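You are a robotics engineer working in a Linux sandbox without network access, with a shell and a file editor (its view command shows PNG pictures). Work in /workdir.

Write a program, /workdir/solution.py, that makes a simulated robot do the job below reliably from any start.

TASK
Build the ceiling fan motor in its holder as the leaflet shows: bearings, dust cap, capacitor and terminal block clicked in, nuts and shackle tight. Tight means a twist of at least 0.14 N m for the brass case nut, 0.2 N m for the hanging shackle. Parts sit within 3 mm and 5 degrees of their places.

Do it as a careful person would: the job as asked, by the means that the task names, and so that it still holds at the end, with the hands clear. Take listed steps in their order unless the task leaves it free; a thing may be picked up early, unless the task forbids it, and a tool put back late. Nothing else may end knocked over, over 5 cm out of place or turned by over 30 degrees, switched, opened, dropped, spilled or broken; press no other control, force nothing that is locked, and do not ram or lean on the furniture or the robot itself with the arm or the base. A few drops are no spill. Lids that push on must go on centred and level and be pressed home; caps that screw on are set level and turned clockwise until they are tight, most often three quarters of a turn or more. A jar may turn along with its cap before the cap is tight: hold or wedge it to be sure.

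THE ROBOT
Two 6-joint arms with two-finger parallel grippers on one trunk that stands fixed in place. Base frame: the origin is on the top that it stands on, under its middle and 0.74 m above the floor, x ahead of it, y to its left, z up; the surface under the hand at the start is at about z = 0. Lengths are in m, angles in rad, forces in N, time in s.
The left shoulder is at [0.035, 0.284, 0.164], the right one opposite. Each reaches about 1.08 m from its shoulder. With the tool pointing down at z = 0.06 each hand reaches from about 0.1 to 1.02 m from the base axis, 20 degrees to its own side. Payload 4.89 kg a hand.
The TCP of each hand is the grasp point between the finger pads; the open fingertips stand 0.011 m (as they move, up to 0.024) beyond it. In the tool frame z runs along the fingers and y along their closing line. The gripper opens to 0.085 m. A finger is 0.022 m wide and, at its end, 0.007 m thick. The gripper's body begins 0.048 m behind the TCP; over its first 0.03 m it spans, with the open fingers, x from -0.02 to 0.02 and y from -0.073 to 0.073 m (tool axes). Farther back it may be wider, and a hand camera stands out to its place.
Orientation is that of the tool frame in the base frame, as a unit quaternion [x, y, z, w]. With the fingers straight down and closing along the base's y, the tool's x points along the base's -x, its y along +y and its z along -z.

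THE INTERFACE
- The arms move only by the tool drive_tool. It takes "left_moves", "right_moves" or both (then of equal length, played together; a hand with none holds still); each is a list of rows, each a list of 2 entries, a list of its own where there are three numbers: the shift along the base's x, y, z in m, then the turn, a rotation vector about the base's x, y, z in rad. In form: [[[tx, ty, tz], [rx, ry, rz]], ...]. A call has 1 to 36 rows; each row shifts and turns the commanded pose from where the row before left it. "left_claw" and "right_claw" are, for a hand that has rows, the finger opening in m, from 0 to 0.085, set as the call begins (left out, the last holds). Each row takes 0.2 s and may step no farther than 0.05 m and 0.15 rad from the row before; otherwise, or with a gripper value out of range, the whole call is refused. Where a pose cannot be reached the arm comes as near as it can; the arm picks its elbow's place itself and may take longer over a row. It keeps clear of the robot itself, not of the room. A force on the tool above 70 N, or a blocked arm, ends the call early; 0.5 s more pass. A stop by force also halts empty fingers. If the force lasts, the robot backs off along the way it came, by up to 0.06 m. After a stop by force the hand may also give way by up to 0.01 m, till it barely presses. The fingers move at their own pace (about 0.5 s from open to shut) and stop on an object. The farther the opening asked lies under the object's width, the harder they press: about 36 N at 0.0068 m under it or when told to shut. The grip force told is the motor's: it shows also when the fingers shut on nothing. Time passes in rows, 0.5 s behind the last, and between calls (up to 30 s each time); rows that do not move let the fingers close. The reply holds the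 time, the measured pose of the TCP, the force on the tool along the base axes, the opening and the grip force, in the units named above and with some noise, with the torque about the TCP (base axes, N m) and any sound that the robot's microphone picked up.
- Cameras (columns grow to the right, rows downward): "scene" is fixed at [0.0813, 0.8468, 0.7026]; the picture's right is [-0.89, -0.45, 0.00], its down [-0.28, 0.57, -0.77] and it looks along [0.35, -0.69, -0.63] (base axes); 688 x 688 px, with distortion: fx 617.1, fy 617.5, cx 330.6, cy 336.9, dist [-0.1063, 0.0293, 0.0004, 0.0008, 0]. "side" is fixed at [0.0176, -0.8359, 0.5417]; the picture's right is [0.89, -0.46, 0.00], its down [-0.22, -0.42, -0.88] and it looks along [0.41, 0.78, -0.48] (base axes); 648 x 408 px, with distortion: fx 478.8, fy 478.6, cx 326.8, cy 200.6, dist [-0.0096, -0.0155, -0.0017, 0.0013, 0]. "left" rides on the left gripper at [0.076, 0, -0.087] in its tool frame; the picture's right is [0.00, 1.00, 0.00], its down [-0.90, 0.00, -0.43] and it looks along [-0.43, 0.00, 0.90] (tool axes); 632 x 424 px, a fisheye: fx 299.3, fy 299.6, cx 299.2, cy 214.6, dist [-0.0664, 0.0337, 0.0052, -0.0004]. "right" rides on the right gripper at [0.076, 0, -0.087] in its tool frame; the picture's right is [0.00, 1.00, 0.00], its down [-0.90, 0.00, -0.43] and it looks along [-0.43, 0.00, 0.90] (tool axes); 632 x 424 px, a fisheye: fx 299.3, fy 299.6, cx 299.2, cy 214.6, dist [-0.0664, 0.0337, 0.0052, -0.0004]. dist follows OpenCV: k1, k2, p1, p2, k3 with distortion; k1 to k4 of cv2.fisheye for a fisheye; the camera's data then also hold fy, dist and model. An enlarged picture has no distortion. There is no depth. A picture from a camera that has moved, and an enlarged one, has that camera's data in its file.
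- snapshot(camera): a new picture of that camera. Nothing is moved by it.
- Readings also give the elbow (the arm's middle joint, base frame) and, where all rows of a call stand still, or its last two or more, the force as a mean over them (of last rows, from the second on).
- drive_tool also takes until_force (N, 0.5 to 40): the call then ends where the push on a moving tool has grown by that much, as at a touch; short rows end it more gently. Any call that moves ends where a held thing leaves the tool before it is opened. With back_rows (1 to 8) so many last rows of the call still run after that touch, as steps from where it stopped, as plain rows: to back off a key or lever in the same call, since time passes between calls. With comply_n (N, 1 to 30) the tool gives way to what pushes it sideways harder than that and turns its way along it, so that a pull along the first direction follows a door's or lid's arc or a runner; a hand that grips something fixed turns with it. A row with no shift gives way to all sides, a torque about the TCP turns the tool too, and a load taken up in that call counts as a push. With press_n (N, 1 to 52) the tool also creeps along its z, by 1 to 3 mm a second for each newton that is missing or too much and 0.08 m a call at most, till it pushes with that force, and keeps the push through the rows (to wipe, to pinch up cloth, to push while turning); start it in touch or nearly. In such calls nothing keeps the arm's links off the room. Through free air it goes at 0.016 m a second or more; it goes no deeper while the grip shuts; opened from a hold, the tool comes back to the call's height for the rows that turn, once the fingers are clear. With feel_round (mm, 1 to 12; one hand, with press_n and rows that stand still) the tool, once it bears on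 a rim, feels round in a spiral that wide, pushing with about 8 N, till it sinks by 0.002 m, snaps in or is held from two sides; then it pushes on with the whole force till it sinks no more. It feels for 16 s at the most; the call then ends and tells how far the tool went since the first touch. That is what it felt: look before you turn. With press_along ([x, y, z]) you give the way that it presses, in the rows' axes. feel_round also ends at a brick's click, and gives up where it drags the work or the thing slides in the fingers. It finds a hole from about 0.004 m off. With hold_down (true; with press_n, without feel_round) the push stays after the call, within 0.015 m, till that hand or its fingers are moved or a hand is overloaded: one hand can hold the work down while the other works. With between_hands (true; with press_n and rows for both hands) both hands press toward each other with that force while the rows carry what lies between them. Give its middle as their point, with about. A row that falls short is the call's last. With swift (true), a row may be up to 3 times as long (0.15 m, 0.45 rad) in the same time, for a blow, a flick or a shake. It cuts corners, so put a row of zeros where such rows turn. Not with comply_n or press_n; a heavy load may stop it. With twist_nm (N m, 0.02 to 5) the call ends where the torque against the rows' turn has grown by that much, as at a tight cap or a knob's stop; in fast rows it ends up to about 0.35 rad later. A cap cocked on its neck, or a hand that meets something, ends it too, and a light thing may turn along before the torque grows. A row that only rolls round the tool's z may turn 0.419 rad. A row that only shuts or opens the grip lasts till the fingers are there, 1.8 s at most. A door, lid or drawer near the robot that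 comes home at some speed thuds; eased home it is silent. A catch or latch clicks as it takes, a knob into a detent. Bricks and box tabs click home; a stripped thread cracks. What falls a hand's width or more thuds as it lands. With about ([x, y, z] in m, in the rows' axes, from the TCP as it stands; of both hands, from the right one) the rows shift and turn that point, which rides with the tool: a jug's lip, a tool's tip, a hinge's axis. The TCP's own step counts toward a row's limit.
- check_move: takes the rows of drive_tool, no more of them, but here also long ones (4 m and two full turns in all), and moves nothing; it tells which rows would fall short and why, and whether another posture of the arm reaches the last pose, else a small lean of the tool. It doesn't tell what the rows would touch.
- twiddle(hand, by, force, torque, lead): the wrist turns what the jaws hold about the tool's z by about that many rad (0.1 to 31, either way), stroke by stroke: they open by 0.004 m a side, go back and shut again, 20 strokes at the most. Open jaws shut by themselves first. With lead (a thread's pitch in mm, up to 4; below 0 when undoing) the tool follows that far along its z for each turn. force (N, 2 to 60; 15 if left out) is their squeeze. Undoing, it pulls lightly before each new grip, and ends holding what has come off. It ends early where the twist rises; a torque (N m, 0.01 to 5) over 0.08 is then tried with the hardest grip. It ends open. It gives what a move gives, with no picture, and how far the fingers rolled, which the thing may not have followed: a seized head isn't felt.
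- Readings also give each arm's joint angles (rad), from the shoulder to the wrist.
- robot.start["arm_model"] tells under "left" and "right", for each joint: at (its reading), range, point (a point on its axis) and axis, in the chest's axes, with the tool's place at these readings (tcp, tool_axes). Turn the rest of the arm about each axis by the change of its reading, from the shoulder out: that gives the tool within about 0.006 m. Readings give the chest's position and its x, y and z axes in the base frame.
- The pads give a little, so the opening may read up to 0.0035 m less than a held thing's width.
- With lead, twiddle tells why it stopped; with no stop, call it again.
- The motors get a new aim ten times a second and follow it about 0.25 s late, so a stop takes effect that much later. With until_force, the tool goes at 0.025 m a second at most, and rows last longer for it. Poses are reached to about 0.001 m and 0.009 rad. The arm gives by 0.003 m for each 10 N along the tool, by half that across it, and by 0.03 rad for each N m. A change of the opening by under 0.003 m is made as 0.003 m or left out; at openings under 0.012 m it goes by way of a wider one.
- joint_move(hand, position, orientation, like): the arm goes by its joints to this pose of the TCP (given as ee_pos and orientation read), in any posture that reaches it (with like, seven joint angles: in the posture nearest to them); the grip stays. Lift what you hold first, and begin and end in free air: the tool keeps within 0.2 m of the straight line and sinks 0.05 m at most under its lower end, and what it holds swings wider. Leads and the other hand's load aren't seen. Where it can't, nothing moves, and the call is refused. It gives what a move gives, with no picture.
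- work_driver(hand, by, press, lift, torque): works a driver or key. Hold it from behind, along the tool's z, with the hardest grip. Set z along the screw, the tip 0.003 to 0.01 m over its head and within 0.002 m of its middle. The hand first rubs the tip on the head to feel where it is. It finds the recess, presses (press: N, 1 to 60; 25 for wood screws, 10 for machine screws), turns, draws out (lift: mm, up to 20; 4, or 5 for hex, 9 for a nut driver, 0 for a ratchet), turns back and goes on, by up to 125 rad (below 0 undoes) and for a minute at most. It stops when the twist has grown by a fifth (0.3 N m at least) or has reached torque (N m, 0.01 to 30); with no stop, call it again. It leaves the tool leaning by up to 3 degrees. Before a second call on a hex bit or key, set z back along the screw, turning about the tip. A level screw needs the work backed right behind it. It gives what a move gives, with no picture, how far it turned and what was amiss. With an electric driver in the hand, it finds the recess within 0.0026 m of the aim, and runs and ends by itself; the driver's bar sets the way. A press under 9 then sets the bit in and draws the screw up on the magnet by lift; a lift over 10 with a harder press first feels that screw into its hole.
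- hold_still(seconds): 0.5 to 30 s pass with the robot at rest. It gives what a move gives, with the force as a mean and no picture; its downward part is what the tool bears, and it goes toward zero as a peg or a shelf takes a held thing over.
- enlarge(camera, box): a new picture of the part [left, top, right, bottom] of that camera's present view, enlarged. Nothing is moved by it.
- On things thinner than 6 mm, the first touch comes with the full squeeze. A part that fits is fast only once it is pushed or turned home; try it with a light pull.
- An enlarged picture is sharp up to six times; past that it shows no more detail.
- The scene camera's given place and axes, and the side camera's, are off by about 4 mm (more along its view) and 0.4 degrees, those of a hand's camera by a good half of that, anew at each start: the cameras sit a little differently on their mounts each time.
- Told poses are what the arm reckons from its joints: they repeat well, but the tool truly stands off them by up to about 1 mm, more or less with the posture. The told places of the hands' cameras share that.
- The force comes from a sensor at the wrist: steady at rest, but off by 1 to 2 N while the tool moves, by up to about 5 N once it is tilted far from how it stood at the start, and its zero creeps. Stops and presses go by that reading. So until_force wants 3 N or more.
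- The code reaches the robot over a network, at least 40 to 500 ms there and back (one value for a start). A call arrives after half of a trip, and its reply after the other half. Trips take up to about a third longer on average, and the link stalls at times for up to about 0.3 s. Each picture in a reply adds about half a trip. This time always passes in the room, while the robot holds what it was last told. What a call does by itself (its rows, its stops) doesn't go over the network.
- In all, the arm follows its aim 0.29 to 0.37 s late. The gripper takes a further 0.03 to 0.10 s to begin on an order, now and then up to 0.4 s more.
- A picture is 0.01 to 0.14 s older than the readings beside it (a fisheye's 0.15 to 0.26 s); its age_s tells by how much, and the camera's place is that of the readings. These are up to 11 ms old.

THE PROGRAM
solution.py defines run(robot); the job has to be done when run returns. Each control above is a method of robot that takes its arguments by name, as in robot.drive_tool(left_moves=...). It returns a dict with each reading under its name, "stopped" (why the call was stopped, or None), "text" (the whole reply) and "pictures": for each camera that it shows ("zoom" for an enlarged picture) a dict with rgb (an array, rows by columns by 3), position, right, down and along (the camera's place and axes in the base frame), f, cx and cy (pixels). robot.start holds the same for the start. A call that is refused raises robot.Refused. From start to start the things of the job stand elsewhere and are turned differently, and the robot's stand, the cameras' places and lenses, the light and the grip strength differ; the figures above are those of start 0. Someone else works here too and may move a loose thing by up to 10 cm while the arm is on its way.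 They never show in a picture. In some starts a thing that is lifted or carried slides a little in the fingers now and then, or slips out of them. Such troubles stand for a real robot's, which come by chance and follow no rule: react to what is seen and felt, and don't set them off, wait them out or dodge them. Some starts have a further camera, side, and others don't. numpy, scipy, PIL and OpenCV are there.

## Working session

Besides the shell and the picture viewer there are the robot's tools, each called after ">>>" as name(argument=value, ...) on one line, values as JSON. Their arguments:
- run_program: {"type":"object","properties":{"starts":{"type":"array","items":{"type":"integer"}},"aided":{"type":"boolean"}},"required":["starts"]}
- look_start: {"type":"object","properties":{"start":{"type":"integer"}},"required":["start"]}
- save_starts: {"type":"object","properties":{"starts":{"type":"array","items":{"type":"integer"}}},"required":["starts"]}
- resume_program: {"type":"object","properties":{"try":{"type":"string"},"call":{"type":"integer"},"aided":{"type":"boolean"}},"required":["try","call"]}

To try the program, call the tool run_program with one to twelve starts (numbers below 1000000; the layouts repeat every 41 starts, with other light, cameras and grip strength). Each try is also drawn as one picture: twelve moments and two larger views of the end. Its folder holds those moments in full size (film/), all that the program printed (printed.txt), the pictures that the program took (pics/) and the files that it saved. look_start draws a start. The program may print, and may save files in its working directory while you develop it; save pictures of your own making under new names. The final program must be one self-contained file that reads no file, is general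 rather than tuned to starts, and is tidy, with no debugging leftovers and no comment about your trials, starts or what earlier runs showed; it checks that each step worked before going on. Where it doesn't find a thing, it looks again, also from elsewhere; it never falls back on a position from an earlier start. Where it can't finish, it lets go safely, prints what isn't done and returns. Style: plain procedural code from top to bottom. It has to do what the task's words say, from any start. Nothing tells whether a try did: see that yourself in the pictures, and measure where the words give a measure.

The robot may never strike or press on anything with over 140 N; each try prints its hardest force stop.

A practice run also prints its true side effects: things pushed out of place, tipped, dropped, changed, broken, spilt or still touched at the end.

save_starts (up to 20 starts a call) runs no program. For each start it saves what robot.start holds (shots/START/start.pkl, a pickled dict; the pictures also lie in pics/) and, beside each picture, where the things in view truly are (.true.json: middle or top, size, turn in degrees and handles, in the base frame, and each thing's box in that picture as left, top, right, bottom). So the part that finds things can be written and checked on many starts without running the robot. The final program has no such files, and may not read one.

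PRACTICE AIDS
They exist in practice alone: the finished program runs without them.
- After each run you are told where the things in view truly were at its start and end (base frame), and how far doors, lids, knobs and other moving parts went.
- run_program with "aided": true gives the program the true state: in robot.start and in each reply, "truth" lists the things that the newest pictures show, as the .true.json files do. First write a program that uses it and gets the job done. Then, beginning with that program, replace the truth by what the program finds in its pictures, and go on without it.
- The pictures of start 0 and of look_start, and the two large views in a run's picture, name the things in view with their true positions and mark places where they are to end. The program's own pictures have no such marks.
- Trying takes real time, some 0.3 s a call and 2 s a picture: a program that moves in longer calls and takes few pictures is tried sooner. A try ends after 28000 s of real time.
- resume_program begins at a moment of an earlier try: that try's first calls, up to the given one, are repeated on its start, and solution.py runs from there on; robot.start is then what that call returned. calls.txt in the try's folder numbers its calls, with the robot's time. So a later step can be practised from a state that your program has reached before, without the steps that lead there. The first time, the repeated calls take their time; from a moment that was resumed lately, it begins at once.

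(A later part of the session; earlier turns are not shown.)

```bash
cd /workdir; wc -l src/*.py; cat build.sh; cat src/10_arm.py
```

```text
   190 src/10_arm.py
   157 src/20_shapes.py
   227 src/30_sight.py
   206 src/35_find.py
   359 src/40_move.py
   320 src/50_look.py
   203 src/60_grip.py
   157 src/70_handle.py
   425 src/80_fit.py
   206 src/90_job.py
  2450 total
#!/bin/bash
# build.sh            -> final solution.py ; build.sh dev/x.py -> dev build with hooks and that file appended
cd /workdir
if [ -z "$1" ]; then cat src/*.py > solution.py; else cat src/*.py dev/hooks.py "$@" > solution.py; fi
python3 -m py_compile solution.py && wc -l solution.py
from itertools import product

import cv2
import numpy as np
from scipy.ndimage import maximum_filter
from scipy.spatial import cKDTree
from scipy.spatial.transform import Rotation

MM = 0.001
UP = np.array([0., 0., 1.])
HANDS = ('right', 'left')
OTHER = {'left': 'right', 'right': 'left'}
MIRROR = {'left': np.array([1., -1., 1.]), 'right': np.ones(3)}
SHOULDER = np.array([0.06, -0.42, 0.164])
JOINT_LOW = np.array([-2.9, -1.6, 0.2, -1.1, 0.45, -2.95])
JOINT_HIGH = np.array([2.9, 1.9, 2.8, 4.7, 2.7, 2.95])
CAMERA_AT = np.array([0.0757, 0., -0.087])
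CAMERA_AXES = Rotation.from_euler('zy', [90, -25.5], degrees=True).as_matrix()
STILL = [[0, 0, 0], [0, 0, 0]]

W = {}


class Trouble(Exception):
    """A step did not work."""


class Missing(Trouble):
    """A part is not where it was thought to be."""


class Lost(Exception):
    """The job cannot be finished."""


# ---------------------------------------------------------------- geometry

def rot(v):
    return cv2.Rodrigues(np.asarray(v, float))[0]


def rotvec(R):
    return Rotation.from_matrix(R).as_rotvec()


def norm(v):
    return np.linalg.norm(v, axis=-1)


def unit(v):
    v = np.asarray(v, float)
    return v / (norm(v)[..., None] + 1e-12)


def cross(a, b):
    return np.array([a[1] * b[2] - a[2] * b[1], a[2] * b[0] - a[0] * b[2], a[0] * b[1] - a[1] * b[0]])


def level(angle):
    return np.array([np.cos(angle), np.sin(angle), 0.])


def frame(p=(0, 0, 0), R=None):
    T = np.eye(4)
    T[:3, 3] = p
    if R is not None:
        T[:3, :3] = R
    return T


def inverse(T):
    return frame(-T[:3, :3].T @ T[:3, 3], T[:3, :3].T)


def moved(T, points):
    return points @ T[:3, :3].T + T[:3, 3]


def shifted(T, d):
    return frame(T[:3, 3] + d, T[:3, :3])


def turned(T, v, about=None):
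    about = T[:3, 3] if about is None else about
    return frame(about + rot(v) @ (T[:3, 3] - about), rot(v) @ T[:3, :3])


def swing(a, b):
    """The shortest turn that takes direction a to direction b, as a rotation vector."""
    n = cross(a, b)
    return (unit(n) if norm(n) > 1e-9 else np.array([1., 0, 0])) * np.arctan2(norm(n), a @ b)


def heading(v):
    return np.arctan2(v[1], v[0])


def tilt_of(T):
    return np.arccos(np.clip(T[2, 2], -1, 1))


def downward(yaw, lean=0.):
    """Tool axes with the fingers down, leaning towards yaw. At a positive lean the camera is on the upper side."""
    return rot([0, 0, yaw]) @ rot([0, np.pi - lean, 0]) @ rot([0, 0, np.pi])


# ---------------------------------------------------------------- the arms' shape

def joints_for(hand, T):
    """The joint angles for a pose of the tool; None if it is out of reach."""
    m = MIRROR[hand]
    z, x = T[:3, 2] * m, T[:3, 0] * m
    w = T[:3, 3] * m - 0.242 * z - SHOULDER
    r = np.hypot(w[0], w[1])
    if r < 0.15:
        return None
    q1 = heading(w) - np.arcsin(0.134 / r)
    ahead, side = level(q1), level(q1 + np.pi / 2)
    u = unit(cross(z, side))
    a, b = (w - 0.1 * u) @ ahead, (w - 0.1 * u)[2]
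    c = (a * a + b * b - 0.425 ** 2 - 0.392 ** 2) / (2 * 0.425 * 0.392)
    if abs(c) > 1:
        return None
    q3 = np.arccos(c)
    q2 = np.arctan2(a, b) - np.arctan2(0.392 * np.sin(q3), 0.425 + 0.392 * c)
    q = np.array([q1, q2, q3, q2 + q3 + np.arctan2(u[2], u @ ahead), np.arccos(z @ side),
                  np.arctan2(x @ cross(u, z), -x @ u)])
    return q if np.all(q > JOINT_LOW) and np.all(q < JOINT_HIGH) else None


def arm_at(hand, q):
    """The tool's frame, and balls (x, y, z, radius) that fill the arm: 28 for its links, then 12 for its wrist."""
    ahead, side = level(q[0]), level(q[0] + np.pi / 2)
    elbow = SHOULDER + 0.425 * (ahead * np.sin(q[1]) + UP * np.cos(q[1]))
    wrist = elbow + 0.392 * (ahead * np.sin(q[1] + q[2]) + UP * np.cos(q[1] + q[2]))
    u = ahead * np.cos(q[3] - q[1] - q[2]) + UP * np.sin(q[3] - q[1] - q[2])
    z = side * np.cos(q[4]) + cross(side, u) * np.sin(q[4])
    x = cross(u, z) * np.sin(q[5]) - u * np.cos(q[5])
    w = wrist + 0.134 * side + 0.1 * u
    links = [(SHOULDER - 0.14 * UP, SHOULDER + 0.01 * UP, 0.072, 4),
             (SHOULDER + 0.06 * side, SHOULDER + 0.16 * side, 0.066, 4),
             (0.9 * SHOULDER + 0.1 * elbow + 0.138 * side, elbow + 0.138 * side, 0.058, 9),
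             (elbow + 0.01 * side, elbow + 0.16 * side, 0.064, 3),
             (0.9 * elbow + 0.1 * wrist, 0.15 * elbow + 0.85 * wrist, 0.046, 8),
             (wrist - 0.02 * side, wrist + 0.09 * side, 0.047, 4),
             (w - 0.125 * u, w - 0.04 * u, 0.047, 3),
             (w - 0.025 * z, w + 0.09 * z, 0.045, 5)]
    m = MIRROR[hand]
    balls = np.vstack([np.c_[np.linspace(a, b, n) * m, np.full(n, r)] for a, b, r, n in links])
    return frame((w + 0.242 * z) * m, np.c_[x * m, cross(z * m, x * m), z * m]), balls


def finger_reach(width):
    """How far the fingertips stand beyond the TCP at this opening."""
    return 0.0243 - 0.05715 + np.sqrt(0.05715 ** 2 - ((width - 0.012) / 2) ** 2)


def hand_boxes(width, shut=None):
    """Low and high corners of boxes that fill the hand while it shuts from width to shut. The pads come first."""
    shut = width if shut is None else shut
    tip, root = finger_reach(shut) / MM, finger_reach(width) / MM - 37.5
    a, b = shut / 2 / MM, width / 2 / MM
    finger = [(-11, a, root, 11, b + 7, tip), (-8, a + 7, root, 8, b + 14, tip - 6),
              (-14, a + 1, root - 22, 14, b + 36, root + 4)]
    boxes = [box for x0, y0, z0, x1, y1, z1 in finger
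             for box in ((x0, y0, z0, x1, y1, z1), (x0, -y1, z0, x1, -y0, z1))]
    span = 67 + b / 5
    boxes += [(-21, -span, -100, 21, span, -46), (-21, a - 8, -50, 21, b + 20, root - 8),
              (-21, -b - 20, -50, 21, 8 - a, root - 8), (-40, -32, -160, 40, 32, -98), (-26, -41, -160, 26, 41, -98),
              (-58, -22, -122, -30, 22, -80), (62, -17, -116, 101, 17, -79), (38, -8, -128, 75, 8, -100)]
    return np.array(boxes).reshape(-1, 2, 3) * MM


def box_gaps(boxes, points):
    """Distance of every point from every box."""
    middle, half = np.float32([boxes.mean(1), (boxes[:, 1] - boxes[:, 0]) / 2])[..., None]
    squares = 0
    for i, along in enumerate(np.ascontiguousarray(points.T, np.float32)):
        squares = squares + np.maximum(abs(along - middle[:, i]) - half[:, i], 0) ** 2
    return np.sqrt(squares)


def ball_gap(a, b):
    return (norm(a[:, None, :3] - b[:, :3]) - a[:, None, 3] - b[:, 3]).min()


def own_gap(T, balls, boxes):
    """How near the hand and wrist come to their own arm."""
    hand = box_gaps(boxes, moved(inverse(T), balls[:28, :3])) - balls[:28, 3]
    return min(hand.min(), ball_gap(balls[32:], balls[:17]))
```

```bash
cd /workdir; cat src/40_move.py
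```

```text
# ---------------------------------------------------------------- keeping clear of things

NEUTRAL = np.array([0.25, -0.05, 1.62, 1.57, 1.571, 0.25])
PARKS = [np.array([q1, -0.2, 1.7, 1.5, 1.571, 0.]) for q1 in (-0.5, -1.5, 0.)]
TRUNK = np.array([(0, 0, z, 0.052) for z in np.arange(0, 0.2, 0.03)] + [(-0.02, 0, z, 0.04) for z in np.arange(0.2, 0.7, 0.05)])
CORNERS = np.array([(i, j, k) for i in (0, 1) for j in (0, 1) for k in (0, 1)])


def box_corners(boxes):
    return boxes[:, CORNERS, [0, 1, 2]]


def surroundings():
    """Points on the leaflet and over the neighbour's things."""
    slope = [(LEAFLET_FOOT + s * (LEAFLET_TOP[0] - LEAFLET_FOOT), s * LEAFLET_TOP[1]) for s in np.linspace(0, 1, 32)]
    points = [(x, y, z) for x, z in slope for y in np.linspace(-LEAFLET_HALF, LEAFLET_HALF, 44)]
    points += [(x, y, z) for x0, z in slope[::2] for x in np.arange(x0, WALL, 0.02) for y in (-LEAFLET_HALF, LEAFLET_HALF)]
    points += [(x, BENCH_SIDES[1] + y, z) for x in np.arange(-0.12, WALL, 0.015)
               for y, z in ((0.02, 0.015), (0.035, 0.03), (0.055, 0.04), (0.08, 0.05), (0.11, 0.06), (0.15, 0.06))]
    return np.array(points) + W['case']['T'][:3, 3]


def arm_balls(hand, q):
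    T, balls = arm_at(hand, q)
    fist = [(0, 0, -0.13, 0.06), (0.075, 0, -0.1, 0.04), (0, 0.035, -0.06, 0.05), (0, -0.035, -0.06, 0.05), (0, 0, -0.01, 0.06)]
    return np.vstack([balls, np.c_[moved(T, np.array(fist)[:, :3]), np.array(fist)[:, 3]]])


def scene(hand, without=(), park=None):
    """What the hand has to keep clear of, with the other arm where it is or at a parking place."""
    other = OTHER[hand]
    clouds = [cloud_of(thing) for thing in W['things'] if not any(thing is gone for gone in (*without, *W['held'].values()))]
    points = np.vstack(clouds + [W['surroundings']])
    return dict(points=np.ascontiguousarray(points.T, np.float32), tree=cKDTree(points, balanced_tree=False),
                balls=np.vstack([arm_balls(other, joints_of(other) if park is None else PARKS[park]), TRUNK]))


def hand_gap(T, boxes, points, most):
    """The room, up to most, between the hand and the points (3 rows). All but the pads need 2 mm more."""
    back = inverse(T).astype(np.float32)
    local = back[:3, :3] @ points + back[:3, 3:]
    x, y, z = local
    near = (abs(y) < boxes[:, 1, 1].max() + most) & (z < 0.025 + most) & (z > -0.16 - most)
    near &= (abs(x) < 0.021 + most) | ((z < most - 0.079) & (abs(x - 0.0215) < 0.08 + most))
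    gaps = box_gaps(boxes, local[:, near].T).min(1, initial=most + 0.002)
    return min(gaps[:2].min(), gaps[2:].min() - 0.002)


def arm_room(hand, T, boxes, around, q=None):
    """The room that the arm has to spare at this pose against itself, the other arm and the wall; None if it has none."""
    q = joints_for(hand, T) if q is None else q
    if q is None:
        return None
    balls = arm_at(hand, q)[1]
    others = around['balls']
    fist = (box_gaps(boxes, moved(inverse(T), others[:, :3])) - others[:, 3]).min()
    reach = max((balls[:, 0] + balls[:, 3]).max(), moved(T, box_corners(boxes))[..., 0].max())
    room = min(own_gap(T, balls, boxes) - 0.022, min(fist, ball_gap(balls[4:], others)) - 0.025, W['wall'] - reach - 0.01,
               (balls[20:, 2] - balls[20:, 3]).min() - 0.015,
               (around['tree'].query(balls[20:, :3], distance_upper_bound=0.1)[0] - balls[20:, 3]).min() - 0.01)
    return room if room >= 0 else None


def room_at(T, boxes, around, load=None, most=0.025):
    """The room, up to most, between the things and the hand with its load (points in the tool's frame)."""
    heights = moved(T, box_corners(boxes))[..., 2].min(1)
    room = min(hand_gap(T, boxes, around['points'], most), heights[2:].min() + 0.003, heights[:2].min() + 0.01)
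    if load is not None:
        points = moved(T, load)
        room = min(room, around['tree'].query(points, distance_upper_bound=most)[0].min(), points[:, 2].min())
    return room


# ---------------------------------------------------------------- moving

def call(name, **arguments):
    try:
        reply = getattr(W['robot'], name)(**arguments)
    except W['robot'].Refused as refusal:
        raise Trouble(f'{name} was refused: {refusal}')
    if 'left_ee_pos' in reply:
        W['reading'], W['pictured'] = reply, {}
        W['heard'] = W['heard'] or 'snap' in reply['text'] or 'click' in reply['text']
    return reply


def tool(hand):
    """The tool's pose: from its camera's place if a picture has just been taken, which is the steadier, else as read."""
    reading = W['reading']
    read = frame(reading[hand + '_ee_pos'] + np.mean(W['misread'][hand], 0),
                 Rotation.from_quat(reading[hand + '_orientation']).as_matrix())
    return shifted(W['pictured'].get(hand, read), W['offset'][hand])


def joints_of(hand):
    q = np.array(W['reading'][hand + '_joint angles'])
    return np.delete(q, 2)


def opening(hand):
    return W['reading'][hand + '_width']


def grip_force(hand):
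    return W['reading'][hand + '_grasp_force']


def force_on(hand):
    return np.array(W['reading'][hand + '_ft_force'])


def apart(A, B):
    """The distance and the angle between two poses."""
    return norm(B[:3, 3] - A[:3, 3]), norm(rotvec(B[:3, :3] @ A[:3, :3].T))


def straight(A, B, step=0.03):
    turn = rotvec(B[:3, :3] @ A[:3, :3].T)
    count = int(max(norm(B[:3, 3] - A[:3, 3]) / step, norm(turn) / min(0.12, 12 * step))) + 1
    return [shifted(turned(A, s * turn), s * (B[:3, 3] - A[:3, 3])) for s in np.arange(1, count + 1) / count]


def rows_for(poses):
    return [[(B[:3, 3] - A[:3, 3]).tolist(), rotvec(B[:3, :3] @ A[:3, :3].T).tolist()] for A, B in zip(poses, poses[1:])]


def drive(hand, poses, claw=None, wait=0, **options):
    """Drives the tool through the poses and then waits some rows. Tells why it stopped short, if it did."""
    rows = rows_for([W['aim'][hand]] + list(poses)) + [STILL] * wait
    if claw is not None:
        options[hand + '_claw'] = float(np.clip(claw, 0, 0.085))
    for first in range(0, len(rows), 36):
        stopped = call('drive_tool', **{hand + '_moves': rows[first:first + 36]}, **options)['stopped']
        if stopped:
            break
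    if len(poses):
        W['aim'][hand] = poses[-1]
    off, askew = apart(W['aim'][hand], tool(hand))
    if stopped and 'left the tool' in stopped and hand in W['held']:
        W['held'][hand]['slipped'] = True
    if stopped or 'press_n' in options or (off > 0.004 or askew > 0.04):
        W['aim'][hand] = tool(hand)
    return stopped


def glide(hand, T, step=0.02, **options):
    """Drives the tool straight to the pose. Empty fingers that spring back after a press do not stop it."""
    stopped = drive(hand, straight(W['aim'][hand], T, step), **options)
    if stopped and 'left the tool' in stopped and hand not in W['held']:
        stopped = drive(hand, straight(W['aim'][hand], T, step), **options)
    return stopped


def settle(hand, T, step=0.01):
    """Corrects the tool's pose in free air if it is read clearly off."""
    if apart(tool(hand), T)[0] > 0.0008:
        W['aim'][hand] = tool(hand)
        glide(hand, T, step, wait=1)


def by_joints(hand, stops):
    """Poses through the stops with all joints turning evenly; None if out of reach."""
    poses = []
    for A, B in zip(stops, stops[1:]):
        a, b = joints_for(hand, A), joints_for(hand, B)
        if a is None or b is None:
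            return None
        count = int(max(np.abs(b - a).max() / 0.1, *(np.array(apart(A, B)) / (0.03, 0.1)))) + 1
        corners = [A] + [arm_at(hand, a + (b - a) * s)[0] for s in np.arange(1, count) / count] + [B]
        poses += [T for C, D in zip(corners, corners[1:]) for T in straight(C, D, 0.042)]
    return poses


def load_of(hand):
    thing = W['held'].get(hand)
    return thing and moved(thing['grip'], thinned(form_of(thing)['cloud'], 200))


def wander(hand, A, B, free):
    """Poses from A to B, found by growing trees of postures from both ends till they meet; None if they do not."""
    def extend(tree, goal):
        way = tree[np.argmin(norm(np.array([way[-1] for way in tree]) - goal))]
        for q in np.linspace(way[-1], goal, int(np.abs(goal - way[-1]).max() / 0.04) + 2)[1:]:
            if not free(arm_at(hand, q)[0]):
                break
            way = way + [q]
            tree.append(way)
        return way

    ends, random = [joints_for(hand, T) for T in (A, B)], np.random.default_rng(0)
    trees = [[[q]] for q in ends]
    for turn in range(1000):
        near = random.choice([NEUTRAL, trees[turn % 2][random.integers(len(trees[turn % 2]))][-1]])
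        way = extend(trees[turn % 2], near + random.normal(0, random.choice([0.15, 0.5]), 6))
        back = extend(trees[1 - turn % 2], way[-1])
        if np.allclose(way[-1], back[-1]):
            postures = (way + back[-2::-1])[::-1 if turn % 2 else 1]
            return by_joints(hand, [A] + [arm_at(hand, q)[0] for q in postures[1:-1]] + [B])
    return None


def ease_off(hand, A, boxes, around, load):
    """A short way from the present pose A to one where the arm has room again; empty if there is none."""
    q, least = joints_of(hand), min(0.01, room_at(A, boxes, around, load) - 0.001)
    for share, height, goal in product((0.02, 0.05, 0.1, 0.2, 0.3, 0.4), (0, 0.05), (NEUTRAL, *PARKS)):
        above, T = shifted(A, height * UP), shifted(arm_at(hand, q + share * (goal - q))[0], height * UP)
        poses = straight(A, above, 0.01) + straight(above, T, 0.01)
        if arm_room(hand, T, boxes, around) and all(room_at(P, boxes, around, load) >= least for P in poses):
            return poses
    return []


def route(hand, A, B, boxes, around, load=None):
    """A clear way from the present pose A to B, over the top of things where need be, or None."""
    def clear(poses, least):
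        fine = [T for C, D in zip(poses, poses[1:]) for T in straight(C, D, 0.022)]
        return all(arm_room(hand, T, boxes, around) is not None and room_at(T, boxes, around, load) >= least
                   for T in fine[-2::-1])

    def free(T):
        ways = np.array([norm((T - end)[:3, 3]) for end in (A, B)])
        return (T[2, 2] < -0.3 and (arm_room(hand, T, boxes, around) or 0) > min(0.006, *(0.04 * ways))
                and room_at(T, boxes, around, load) >= min(0.02, *(ends + 0.2 * ways)))

    def raised(T, z):
        return shifted(T, max(0., z - T[2, 3]) * UP)

    if joints_for(hand, B) is None:
        return None
    if arm_room(hand, A, boxes, around) is None:
        first = ease_off(hand, A, boxes, around, load)
        rest = first and route(hand, first[-1], B, boxes, around, load)
        return first + rest if rest else None
    ends = [room_at(T, boxes, around, load) - 0.002 for T in (A, B)]
    roll = joints_of(hand)[5]
    middles = [arm_at(hand, np.r_[q1, NEUTRAL[1:5], turn])[0] for turn in (roll, 0) for q1 in (NEUTRAL[0], -0.3, 0.8)]
    for middle in [None] + middles:
        for height in (0, 0.1, 0.16, 0.22, 0.28, 0.34):
            stops = [raised(A, height)] + [middle] * (middle is not None) + [raised(B, height)]
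            across = by_joints(hand, stops)
            if across is None:
                continue
            least = min(0.018, *ends) if apart(A, B)[0] < 0.12 and height == 0 else 0.018
            if clear(stops[:1] + across, least) and clear([A, stops[0]], min(0.01, ends[0])) and clear([B, stops[-1]], min(0.01, ends[1])):
                return straight(A, stops[0]) * int(height > A[2, 3]) + across + straight(stops[-1], B) * int(height > B[2, 3])
    return wander(hand, A, B, free) if arm_room(hand, B, boxes, around) is not None else None


def travel(hand, T, claw=None, wait=1):
    """Takes the hand, with what it holds, through free air to the pose. It narrows its fingers first if there is room."""
    start, around, widths = W['aim'][hand], scene(hand), [opening(hand)] + [claw] * (claw is not None)
    boxes, pause = hand_boxes(max(widths), min(widths)), []
    if widths[-1] < widths[0] - 0.01 and room_at(start, boxes, around) > 0.004:
        boxes, pause = hand_boxes(claw), [start] * 2
    poses = route(hand, start, T, boxes, around, load_of(hand))
    if poses is None:
        raise Trouble(f'no clear way for the {hand} hand')
    W['parked'][hand] = None
    stopped = drive(hand, pause + poses, claw, wait)
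    if stopped or apart(tool(hand), T)[0] > 0.004:
        raise Trouble(f'the {hand} hand stopped on its way: {stopped}')


def first_free(hand, poses):
    """Takes the open hand to the first of the poses that it can get to. Tells whether there was one."""
    boxes, around = hand_boxes(0.085), scene(hand)
    for T in poses:
        if (arm_room(hand, T, boxes, around) or 0) > 0.005 and room_at(T, boxes, around) > 0.02 and route(hand, W['aim'][hand], T, boxes, around):
            travel(hand, T, claw=0.085)
            return True
    return False


def make_way(hand, park):
    """Parks the other arm, so that this one can work."""
    other = OTHER[hand]
    if W['parked'][other] != park:
        if W['parked'][hand] is None and not W['held'].get(hand):
            travel(hand, arm_at(hand, PARKS[0])[0], wait=0)
            W['parked'][hand] = 0
        travel(other, arm_at(other, PARKS[park])[0], wait=0)
        W['parked'][other] = park


# ---------------------------------------------------------------- the hands' cameras

def camera_frame(picture):
    return frame(picture['position'], Rotation.from_matrix(np.c_[picture['right'], picture['down'], picture['along']]).as_matrix())


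def note_camera(hand, picture):
    """Learns from a picture's data where the tool stands, and how far off its readings are."""
    W['pictured'][hand] = camera_frame(picture) @ inverse(frame(CAMERA_AT, CAMERA_AXES))
    W['misread'][hand].append(W['pictured'][hand][:3, 3] - W['reading'][hand + '_ee_pos'])
    aim, T = W['aim'].get(hand, tool(hand)), tool(hand)
    W['aim'][hand] = shifted(turned(aim, 0.4 * rotvec(T[:3, :3] @ aim[:3, :3].T)), 0.4 * (T - aim)[:3, 3])


def place_camera(pic):
    """Sets where the picture was taken from, with the camera's mount as it is known now."""
    T = shifted(pic['told'] @ W['mount'][pic['hand']], W['offset'][pic['hand']])
    pic.update(eye=T[:3, 3], axes=T[:3, :3].T)


def hand_faces(hand):
    boxes = hand_boxes(opening(hand))[:9]
    faces = [brick(*(box.T.ravel() / MM), 'any')[0] for box in boxes]
    quads = [np.stack([g, np.roll(g, -1, 1), np.roll(g, (-1, -1), (0, 1)), np.roll(g, -1, 0)], 2)[:3] for g in faces]
    return moved(tool(hand), np.reshape(quads, (-1, 4, 3)))


def photo(hand, point, size):
    """An enlarged picture of what lies within size of the point."""
    lens = W['lens'][hand]
    v = moved(inverse(tool(hand) @ frame(CAMERA_AT, CAMERA_AXES) @ W['mount'][hand]), np.asarray(point))
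    angle = np.arctan2(norm(v[:2]), v[2])
    uv = unit(v[:2]) * lens['f'] * angle * np.polyval([*lens['dist'][::-1], 1], angle ** 2) + (lens['cx'], lens['cy'])
    half = int(np.clip(lens['f'] * np.arctan2(size, norm(v)), 50, 170))
    u, v = np.clip(uv.round(), half, np.array(lens['rgb'].shape[1::-1]) - half).astype(int).tolist()
    picture = call('enlarge', camera=hand, box=[u - half, v - half, u + half, v + half])['pictures']['zoom']
    note_camera(hand, picture)
    W['taken'] += 1
    pic = dict(rgb=np.ascontiguousarray(picture['rgb']), told=camera_frame(picture), f=float(picture['f']), hand=hand,
               centre=np.array([picture['cx'], picture['cy']], float), screens=[hand_faces(hand)], number=W['taken'])
    place_camera(pic)
    return pic


def view_pose(R, point, distance, slant):
    """The pose with axes R from which the camera sees the point at that angle from the fingers' direction."""
    return frame(point - R @ (CAMERA_AT + distance * np.array([-np.sin(slant), 0, np.cos(slant)])), R)


def measure_mount(hand, pics):
    """Finds how the camera sits on its mount, from pictures of the case."""
    form, case = W['shapes']['case'], W['case']['T']
    prior = np.diag(np.array([8 * MM, 8 * MM, 0.2 * MM, 0.001, 0.001, 0.02] + [3 * MM] * 3 + [0.006] * 3) ** -2.)
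    drift = np.zeros(12)
    for reach in (None, None, 1.5, 1., 0.7, 0.5, 0.35, 0.25, 0.25):
        rows, middle = [], moved(case, form['middle'])
        for pic in pics:
            if reach is None:
                shift = search(form, [case], [pic], 0.015)[0][1][:3, 3] - case[:3, 3]
                way = unit(np.cross(middle - pic['eye'], pic['axes'][:2]))
                points, offset, weight = np.array([middle] * 2), way @ shift, np.full(2, 0.02)
            else:
                points, way, offset, weight = edge_offsets(form, case, pic, reach * MM)
            rows.append(np.c_[way, np.cross(points - middle, way), -way @ pic['axes'].T,
                              -np.cross(points - pic['eye'], way) @ pic['axes'].T, offset, weight])
        rows = np.vstack(rows)
        step = robust_step(rows[:, :12], rows[:, 12], rows[:, 13], (reach or 8) * MM, prior, drift)
        drift += step
        case = shifted(turned(case, step[3:6], middle), step[:3])
        W['mount'][hand] = W['mount'][hand] @ frame(step[6:9], rot(step[9:]))
        for pic in pics:
            place_camera(pic)
    return case
```

```bash
cd /workdir; cat src/50_look.py
```

```text
# ---------------------------------------------------------------- looking round

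SEARCH_ORDER = [['cover'], ['canopy'], ['stator'], ['rotor ring'], ['carrier plate'],
                ['blue bearing', 'red bearing', 'dust cap'], ['washer'],
                ['capacitor', 'shackle', 'terminal block', 'sleeve', 'spacer', 'nut']]
KEYED = ('cover', 'carrier plate', 'terminal block', 'shackle')
PIECE_OF = {'shaft': ('stator',), 'stud': ('case',), 'stud in washer': ('case', 'washer')}
REVERSIBLE = ('red bearing', 'blue bearing', 'spacer', 'sleeve', 'washer')


def begin(robot):
    W.clear()
    W.update(robot=robot, reading=robot.start, shapes=build_shapes(), things=[], held={}, bench={}, aim={}, lens={},
             pictured={}, misread={}, mount={}, offset={}, parked={}, last_seen=np.zeros(3), heard=False,
             misses=[], layers={}, taken=0, surroundings=np.array([[2., 0, 0]]), wall=0.64)
    for hand in HANDS:
        W['misread'][hand], W['mount'][hand], W['offset'][hand], W['parked'][hand] = [], np.eye(4), np.zeros(3), None
        W['lens'][hand] = (robot.start if hand in robot.start['pictures'] else call('snapshot', camera=hand))['pictures'][hand]
        note_camera(hand, W['lens'][hand])


def measure_bench(hand, pics):
    tone = np.vstack([tones(pic['rgb'][::4, ::4]).reshape(-1, 3) for pic in pics])
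    W['bench'][hand] = np.median(tone[(tone[:, 1] > 0.1) & (tone[:, 2] > 0.1)], 0)
    W['layers'].clear()


def from_above(hand, x, y):
    """A wide picture of the bench round this place, in a list that is empty if the hand cannot get there."""
    leans = (0.35, 0.55, 0.15) if x < 0.33 else (0., 0.2, 0.4)
    poses = [view_pose(downward(np.pi + yaw, lean), np.array([x - 0.07 * (lean == 0), y, z]), 0, 0)
             for z in (0.41, 0.37) for yaw in (0, 0.5, -0.5) for lean in leans]
    return [photo(hand, (x, y, 0), 0.2)] if first_free(hand, poses) else []


def spot_case(hand):
    """Finds the case roughly."""
    for x, y in ((0.36, -0.03), (0.42, 0.1), (0.42, -0.15)):
        for pic in from_above(hand, x, y):
            measure_bench(hand, [pic])
            W.pop('case', None)
            for thing in find(['case'], [pic], []):
                if thing['score'] > 0.45:
                    return dict(thing, T=frame(thing['T'][:3, 3] * (1, 1, 0), rot(heading(thing['T'][:3, 0]) * UP)))
    raise Trouble('the case is nowhere to be seen')


def find_holder():
    """Finds the case in its holder, and measures on it the cameras' mounts and how the two arms' readings differ."""
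    cases = {}
    for hand in HANDS:
        if W['aim'][hand][0, 3] > 0.5:
            glide(hand, shifted(W['aim'][hand], (0.5 - W['aim'][hand][0, 3], 0, 0.02)), 0.03)
    for hand in HANDS:
        make_way(hand, 1)
        W['case'] = spot_case(hand)
        W['surroundings'], W['wall'] = surroundings(), W['case']['T'][0, 3] + WALL
        middle, pics = W['case']['T'][:3, 3] + 0.03 * UP, []
        for height, yaw in ((0.21, 0), (0.1, 0), (0.1, 2.2), (0.1, -2.2), (0.21, -1.6), (0.21, 1.6)):
            if first_free(hand, [frame(middle + height * UP, downward(np.pi + yaw * share)) for share in (1, 0.8, 0.6, 0.4)]):
                pics.append(photo(hand, middle, 0.092))
        if len(pics) < 4:
            raise Trouble(f'the {hand} hand cannot get round the case')
        cases[hand] = measure_mount(hand, pics)
    middle = np.mean([T[:3, 3] for T in cases.values()], 0) * [1, 1, 0]
    for hand in HANDS:
        W['offset'][hand] = W['offset'][hand] + middle - cases[hand][:3, 3]
        W['aim'][hand] = shifted(W['aim'][hand], middle - cases[hand][:3, 3])
    W['case']['T'] = frame(middle, rot(np.mean([heading(T[:3, 0]) for T in cases.values()]) * UP))
    W['things'] = [W['case'], dict(kind='holder', T=W['case']['T'])]


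def survey_places(shift=0.):
    """Each hand's places for pictures from above that together show the whole bench."""
    x, y, _ = W['case']['T'][:3, 3]
    return [(hand, ahead + shift, y + columns[i] + shift * MIRROR[hand][1])
            for hand, columns in (('left', (0.05, 0.3)), ('right', (-0.17, -0.4)))
            for ahead, i in ((0.22, 0), (x + 0.15, 0), (x + 0.2, 1), (0.27, 1))]


def survey_pictures():
    pics = []
    for hand in HANDS[::-1]:
        make_way(hand, 1)
        taken = [pic for place in survey_places() if place[0] == hand for pic in from_above(*place)]
        measure_bench(hand, taken)
        pics += taken
    return pics


def note_stand(stator):
    """Notes the wooden stand that a stator hides beneath it."""
    W['things'] = [thing for thing in W['things'] if thing['kind'] != 'stand']
    W['things'].append(dict(kind='stand', T=frame(stator['T'][:3, 3] * (1, 1, 0))))


def add_found(wanted, pics):
    """Looks for the wanted kinds in the pictures and notes them as loose parts."""
    for group in SEARCH_ORDER:
        if group == ['washer'] and not known('tray'):
            washers = find(['washer'] * 2, pics, W['things'])
            W['things'] += find(['tray'], pics, W['things'] + washers) + find(['stand'], pics, W['things'])
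            if known('stator') and not known('stand'):
                note_stand(known('stator')[0])
        W['things'] += [dict(thing, loose=True) for thing in find([kind for kind in wanted if kind in group], pics, W['things'])]


def known(kind):
    return [thing for thing in W['things'] if thing['kind'] == kind]


def forget(thing):
    W['things'] = [other for other in W['things'] if other is not thing]


def screened(pic, thing):
    """The picture, with the other things that hide some of this one noted as its screens."""
    points, screens = thinned(cloud_of(thing), 60), pic['screens'][:1]
    for other in W['things']:
        near = norm(middle_of(other) - middle_of(thing)) < form_of(other)['size'] + form_of(thing)['size'] + 0.06
        if near and other is not thing and other['kind'] not in PIECE_OF.get(thing['kind'], ()):
            faces = moved(other['T'], form_of(other)['faces'])
            if hidden(pic['eye'], points + 0.001 * UP, faces).mean() > 0.03:
                screens = screens + [faces]
    return dict(pic, screens=screens)


def unobstructed(eye, thing):
    """The share of the thing that no other thing hides from there."""
    points, share = thinned(cloud_of(thing), 30) + 0.002 * UP, 1.
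    line = np.linspace(middle_of(thing), eye, 12)
    for other in W['things']:
        if other is not thing and norm(line - middle_of(other)).min() < form_of(other)['size'] + form_of(thing)['size']:
            share -= hidden(moved(inverse(other['T']), eye), moved(inverse(other['T']), points), form_of(other)['faces']).mean()
    return share


def hand_costs(point):
    """How far it goes against the grain to use each hand at this point."""
    return {hand: 3 * max(0., point[1] * MIRROR[hand][1] + 0.03) + 0.15 * (W['parked'][hand] is not None) for hand in HANDS}


def close_ups(thing, size):
    """Two pictures of the thing from near by, from directions that differ."""
    point, boxes, costs = middle_of(thing), hand_boxes(0.085), hand_costs(middle_of(thing))
    options = []
    for side, park, yaw in product(HANDS, range(len(PARKS)), np.arange(12) * np.pi / 6):
        away = abs(rotvec(downward(yaw) @ tool(side)[:3, :3].T)[2])
        away += 8 * abs(thing['T'][:3, 2] @ level(yaw + np.pi / 2)) ** 2 * (thing['kind'] == 'capacitor')
        cost = costs[side] + 0.3 * (W['parked'][OTHER[side]] != park) + 0.1 * away
        for lean, far in product((0, 0.3, 0.55, 0.8), (0, 0.07, 0.14)):
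            slants = (lean * 0.6 - 0.08, lean * 0.3 + 0.5)
            options += [(cost + lean + 12 * far + extra, side, park, yaw, lean, far, np.add(slants, shift))
                        for extra, shift in ((0, (0, 0)), (0.7, (0.3, 0.2)), (0.7, (0, -0.2)))]
    arounds = {(side, park): scene(side, park=park) for side in HANDS for park in range(len(PARKS))}
    best = (np.inf,)
    for cost, side, park, yaw, lean, far, slants in sorted(options, key=lambda option: option[0]):
        if cost > best[0]:
            break
        poses = [view_pose(downward(yaw, lean), point, 0.185 + 0.8 * size + far, slant) for slant in slants]
        around = arounds[side, park]
        if all(arm_room(side, T, boxes, around) is not None and room_at(T, boxes, around) > 0.02 for T in poses):
            cost += 2 * sum(1 - unobstructed(moved(T, CAMERA_AT), thing) for T in poses)
            best = min(best, (cost, side, park, poses), key=lambda item: item[0])
    if best[0] == np.inf:
        raise Trouble(f"no view of the {thing['kind']}")
    _, side, park, poses = best
    make_way(side, park)
    pics = []
    for T in poses:
        travel(side, T, claw=0.085)
        pics.append(photo(side, point, size))
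    return pics


def leaning_axes(kind):
    """All ways a part may lie or lean, some 15 degrees apart."""
    tips = [np.zeros(3)] + [level(a * 2 * np.pi / n) * angle for angle, n in ((0.27, 6), (0.55, 12), (0.8, 12)) for a in range(n)]
    kept, round_part = [], kind not in ('shackle', 'terminal block')
    for tip in tips if round_part else tips[:7]:
        for way, period, _ in KINDS[kind][3][:None if round_part else 1]:
            for R in rest_axes(way, period):
                R = rot(tip) @ R
                nearest = max((abs(R[:, 2] @ K[:, 2]) if kind in REVERSIBLE else R[:, 2] @ K[:, 2] for K in kept), default=0)
                if not round_part or nearest < 0.975:
                    kept.append(R)
    return kept


def best_pose(kind, axes, middle, pics, reach, tries):
    """The best match in the pictures of a part with one of these axes, round the middle: (score, pose)."""
    form = W['shapes'][kind]
    poses = [frame(middle - R @ form['middle'], R) for R in axes]
    best = (-1, None)
    for _, T in search(form, poses, pics, reach, 0.8 * MM, np.arange(-14, 15, 2) * MM)[:tries]:
        T = search(form, [T], pics, 2 * MM, 0.5 * MM, np.arange(-3, 4) * MM)[0][1]
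        T = fit(form, T, pics, (2, 2, 2, 6, 6, 6), reaches=(1.5, 1, 0.7, 0.5, 0.35, 0.25))
        best = max(best, (match(form, T, pics), T), key=lambda item: item[0])
    return best


def lay_flat(thing, pics):
    """Puts a part that was measured as lying nearly flat on something exactly so."""
    form, T = form_of(thing), thing['T']
    ups = [rot(way)[2] * sign for way, _, _ in KINDS[thing['kind']][3] for sign in (1, -1)]
    if thing['kind'] not in KEYED and len(ups) > 2:
        ups.append(unit(T[2, :3] * (1, 1, 0)))
    up = max(ups, key=lambda up: up @ T[2, :3])
    if up @ T[2, :3] > np.cos(0.07):
        T = turned(T, swing(T[:3, :3] @ up, UP), middle_of(thing))
        low = (form['cloud'] @ up).min() + T[2, 3]
        others = [other for other in W['things'] if other is not thing]
        drop = min((z - low for z in supports(middle_of(thing), others)), key=abs)
        T = shifted(T, drop * UP * (abs(drop) < 0.0025))
        thing['T'] = fit(form, T, pics, (1, 1, 0.02, 0.02, 0.02, 2), reaches=(0.7, 0.5, 0.35, 0.25))


def turned_to_marks(marks, T, pics, span):
    """The pose turned about its own axis, by up to span degrees, to where the pictures show its holes or studs."""
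    form = W['shapes'][marks]
    poses = [T @ frame(R=rot(angle * UP)) for angle in np.radians(np.arange(-span, span + 0.1, 0.5))]
    T = max(poses, key=lambda T: sum(match_map(form, T, pic, shrink_for(pic, T, 0.7 * MM), 0)[0, 0] for pic in pics))
    return fit(form, T, pics, (0.01, 0.01, 0.01, 0.01, 0.01, 1), T[:3, :3], reaches=(0.7, 0.5, 0.35))


def red_end_first(T, pics):
    """The capacitor's pose, or that pose end for end, whichever has its red end where the pictures show it."""
    form = W['shapes']['capacitor']

    def merit(T):
        redness = 0
        for pic in pics:
            uv, paint, area = painted(form, T, pic, 2000)
            red = paint == list(PAINTS).index('copper')
            if red.any():
                redness += slide_sum(layer(pic, 1, 'copper'), uv[red], area[red, None], 1, 0)[0, 0] - 0.5 * area[red].sum()
        return match(form, T, pics) + redness / (20 * MM) ** 2

    return max((T, fit(form, T @ frame(38 * MM * UP, rot(ON_HEAD)), pics, (1, 1, 1, 2, 2, 2))), key=merit)


def inspect(thing):
    """Measures a loose part's pose, and its kind, from near by. Tells whether it was there."""
    kind, middle, small = thing['kind'], middle_of(thing), form_of(thing)['size'] < 0.04
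    pics = close_ups(thing, form_of(thing)['size'] + 0.016)
    pics = [screened(pic, thing) if small else pic for pic in pics]
    axes = [rot([0, 0, yaw]) @ thing['T'][:3, :3] for yaw in (0, -0.15, 0.15)]
    score, T = best_pose(kind, axes, middle, pics, 0.01, 2)
    if score < 0.72 and small:
        for other in ('nut', 'spacer') if kind in ('nut', 'spacer') else (kind,):
            rival = best_pose(other, leaning_axes(other), middle, pics, 0.012, 6)
            if rival[0] > score + 0.02:
                (score, T), kind = rival, other
    if score < 0.42:
        return False
    if kind != thing['kind']:
        doubles = [other for other in W['things'] if other.get('loose') and other['kind'] == kind and not other.get('sure')]
        if doubles:
            min(doubles, key=lambda other: other['score'])['kind'] = thing['kind']
    thing.update(kind=kind, T=red_end_first(T, pics) if kind == 'capacitor' else T, score=score, sure=True)
    lay_flat(thing, pics)
    if kind == 'cover':
        thing['T'] = turned_to_marks('holes', thing['T'], pics, 60)
    if kind == 'stator' and ON_STAND / 2 < thing['T'][2, 3] < 2 * ON_STAND and tilt_of(thing['T']) < 0.1:
        note_stand(thing)
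    for tray in known('tray') if kind == 'washer' else ():
        across, _, height = moved(inverse(tray['T']), middle_of(thing)) / MM - (RAIL, 0, 0)
        tray['T'] = tray['T'] @ frame((across * MM * (abs(across) < 8 and height > 18), 0, 0))
    return True


def look_near(thing, spot):
    """Forgets where a part was that has dropped or been moved, and looks for it round the spot."""
    forget(thing)
    W['last_seen'], hand = spot, min(HANDS, key=hand_costs(spot).get)
    make_way(hand, 1)
    pics = from_above(hand, max(spot[0], 0.22), spot[1])
    for found in find([thing['kind']], pics, W['things']) if pics else ():
        log('found near', found['kind'], round(found['score'], 2), mm(middle_of(found)))
        W['things'] += [dict(found, loose=True, chosen=1)] * (found['score'] > 0.42)


def confirmed(thing, kind):
    """Inspects a part, and looks for it if it is not there. Tells whether it is there and of this kind."""
    if not inspect(thing):
        look_near(thing, middle_of(thing))
        return False
    return thing['kind'] == kind


def locate(kind):
    """A loose part of this kind, measured from near by. If none is where it was, the bench is searched again."""
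    for _ in range(4):
        loose = [thing for thing in known(kind) if thing.get('loose')]
        if loose:
            thing = max(loose, key=lambda thing: thing['score'] + (thing['T'][2, 2] > 0.95) + thing.get('chosen', 0))
            if confirmed(thing, kind):
                return thing
    phantoms, near = [], W['last_seen']
    for shift in (0, 0.06):
        pics = []
        places = sorted(survey_places(shift), key=lambda place: norm(near[:2] - place[1:]))
        for hand, x, y in places:
            make_way(hand, 1)
            pics += from_above(hand, x, y)
            last = (hand, x, y) == places[-1]
            for _ in range(3 if last else 1):
                for thing in find([kind], pics if last else pics[-1:], W['things'] + phantoms):
                    log('found again', kind, round(thing['score'], 2), mm(middle_of(thing)))
                    if last or thing['score'] > 0.5:
                        phantoms.append(dict(thing))
                        W['things'].append(thing)
                        thing['loose'] = True
                        if not inspect(thing):
                            forget(thing)
                        elif thing['kind'] == kind:
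                            return thing
    raise Lost(f'the {kind} cannot be found')
```

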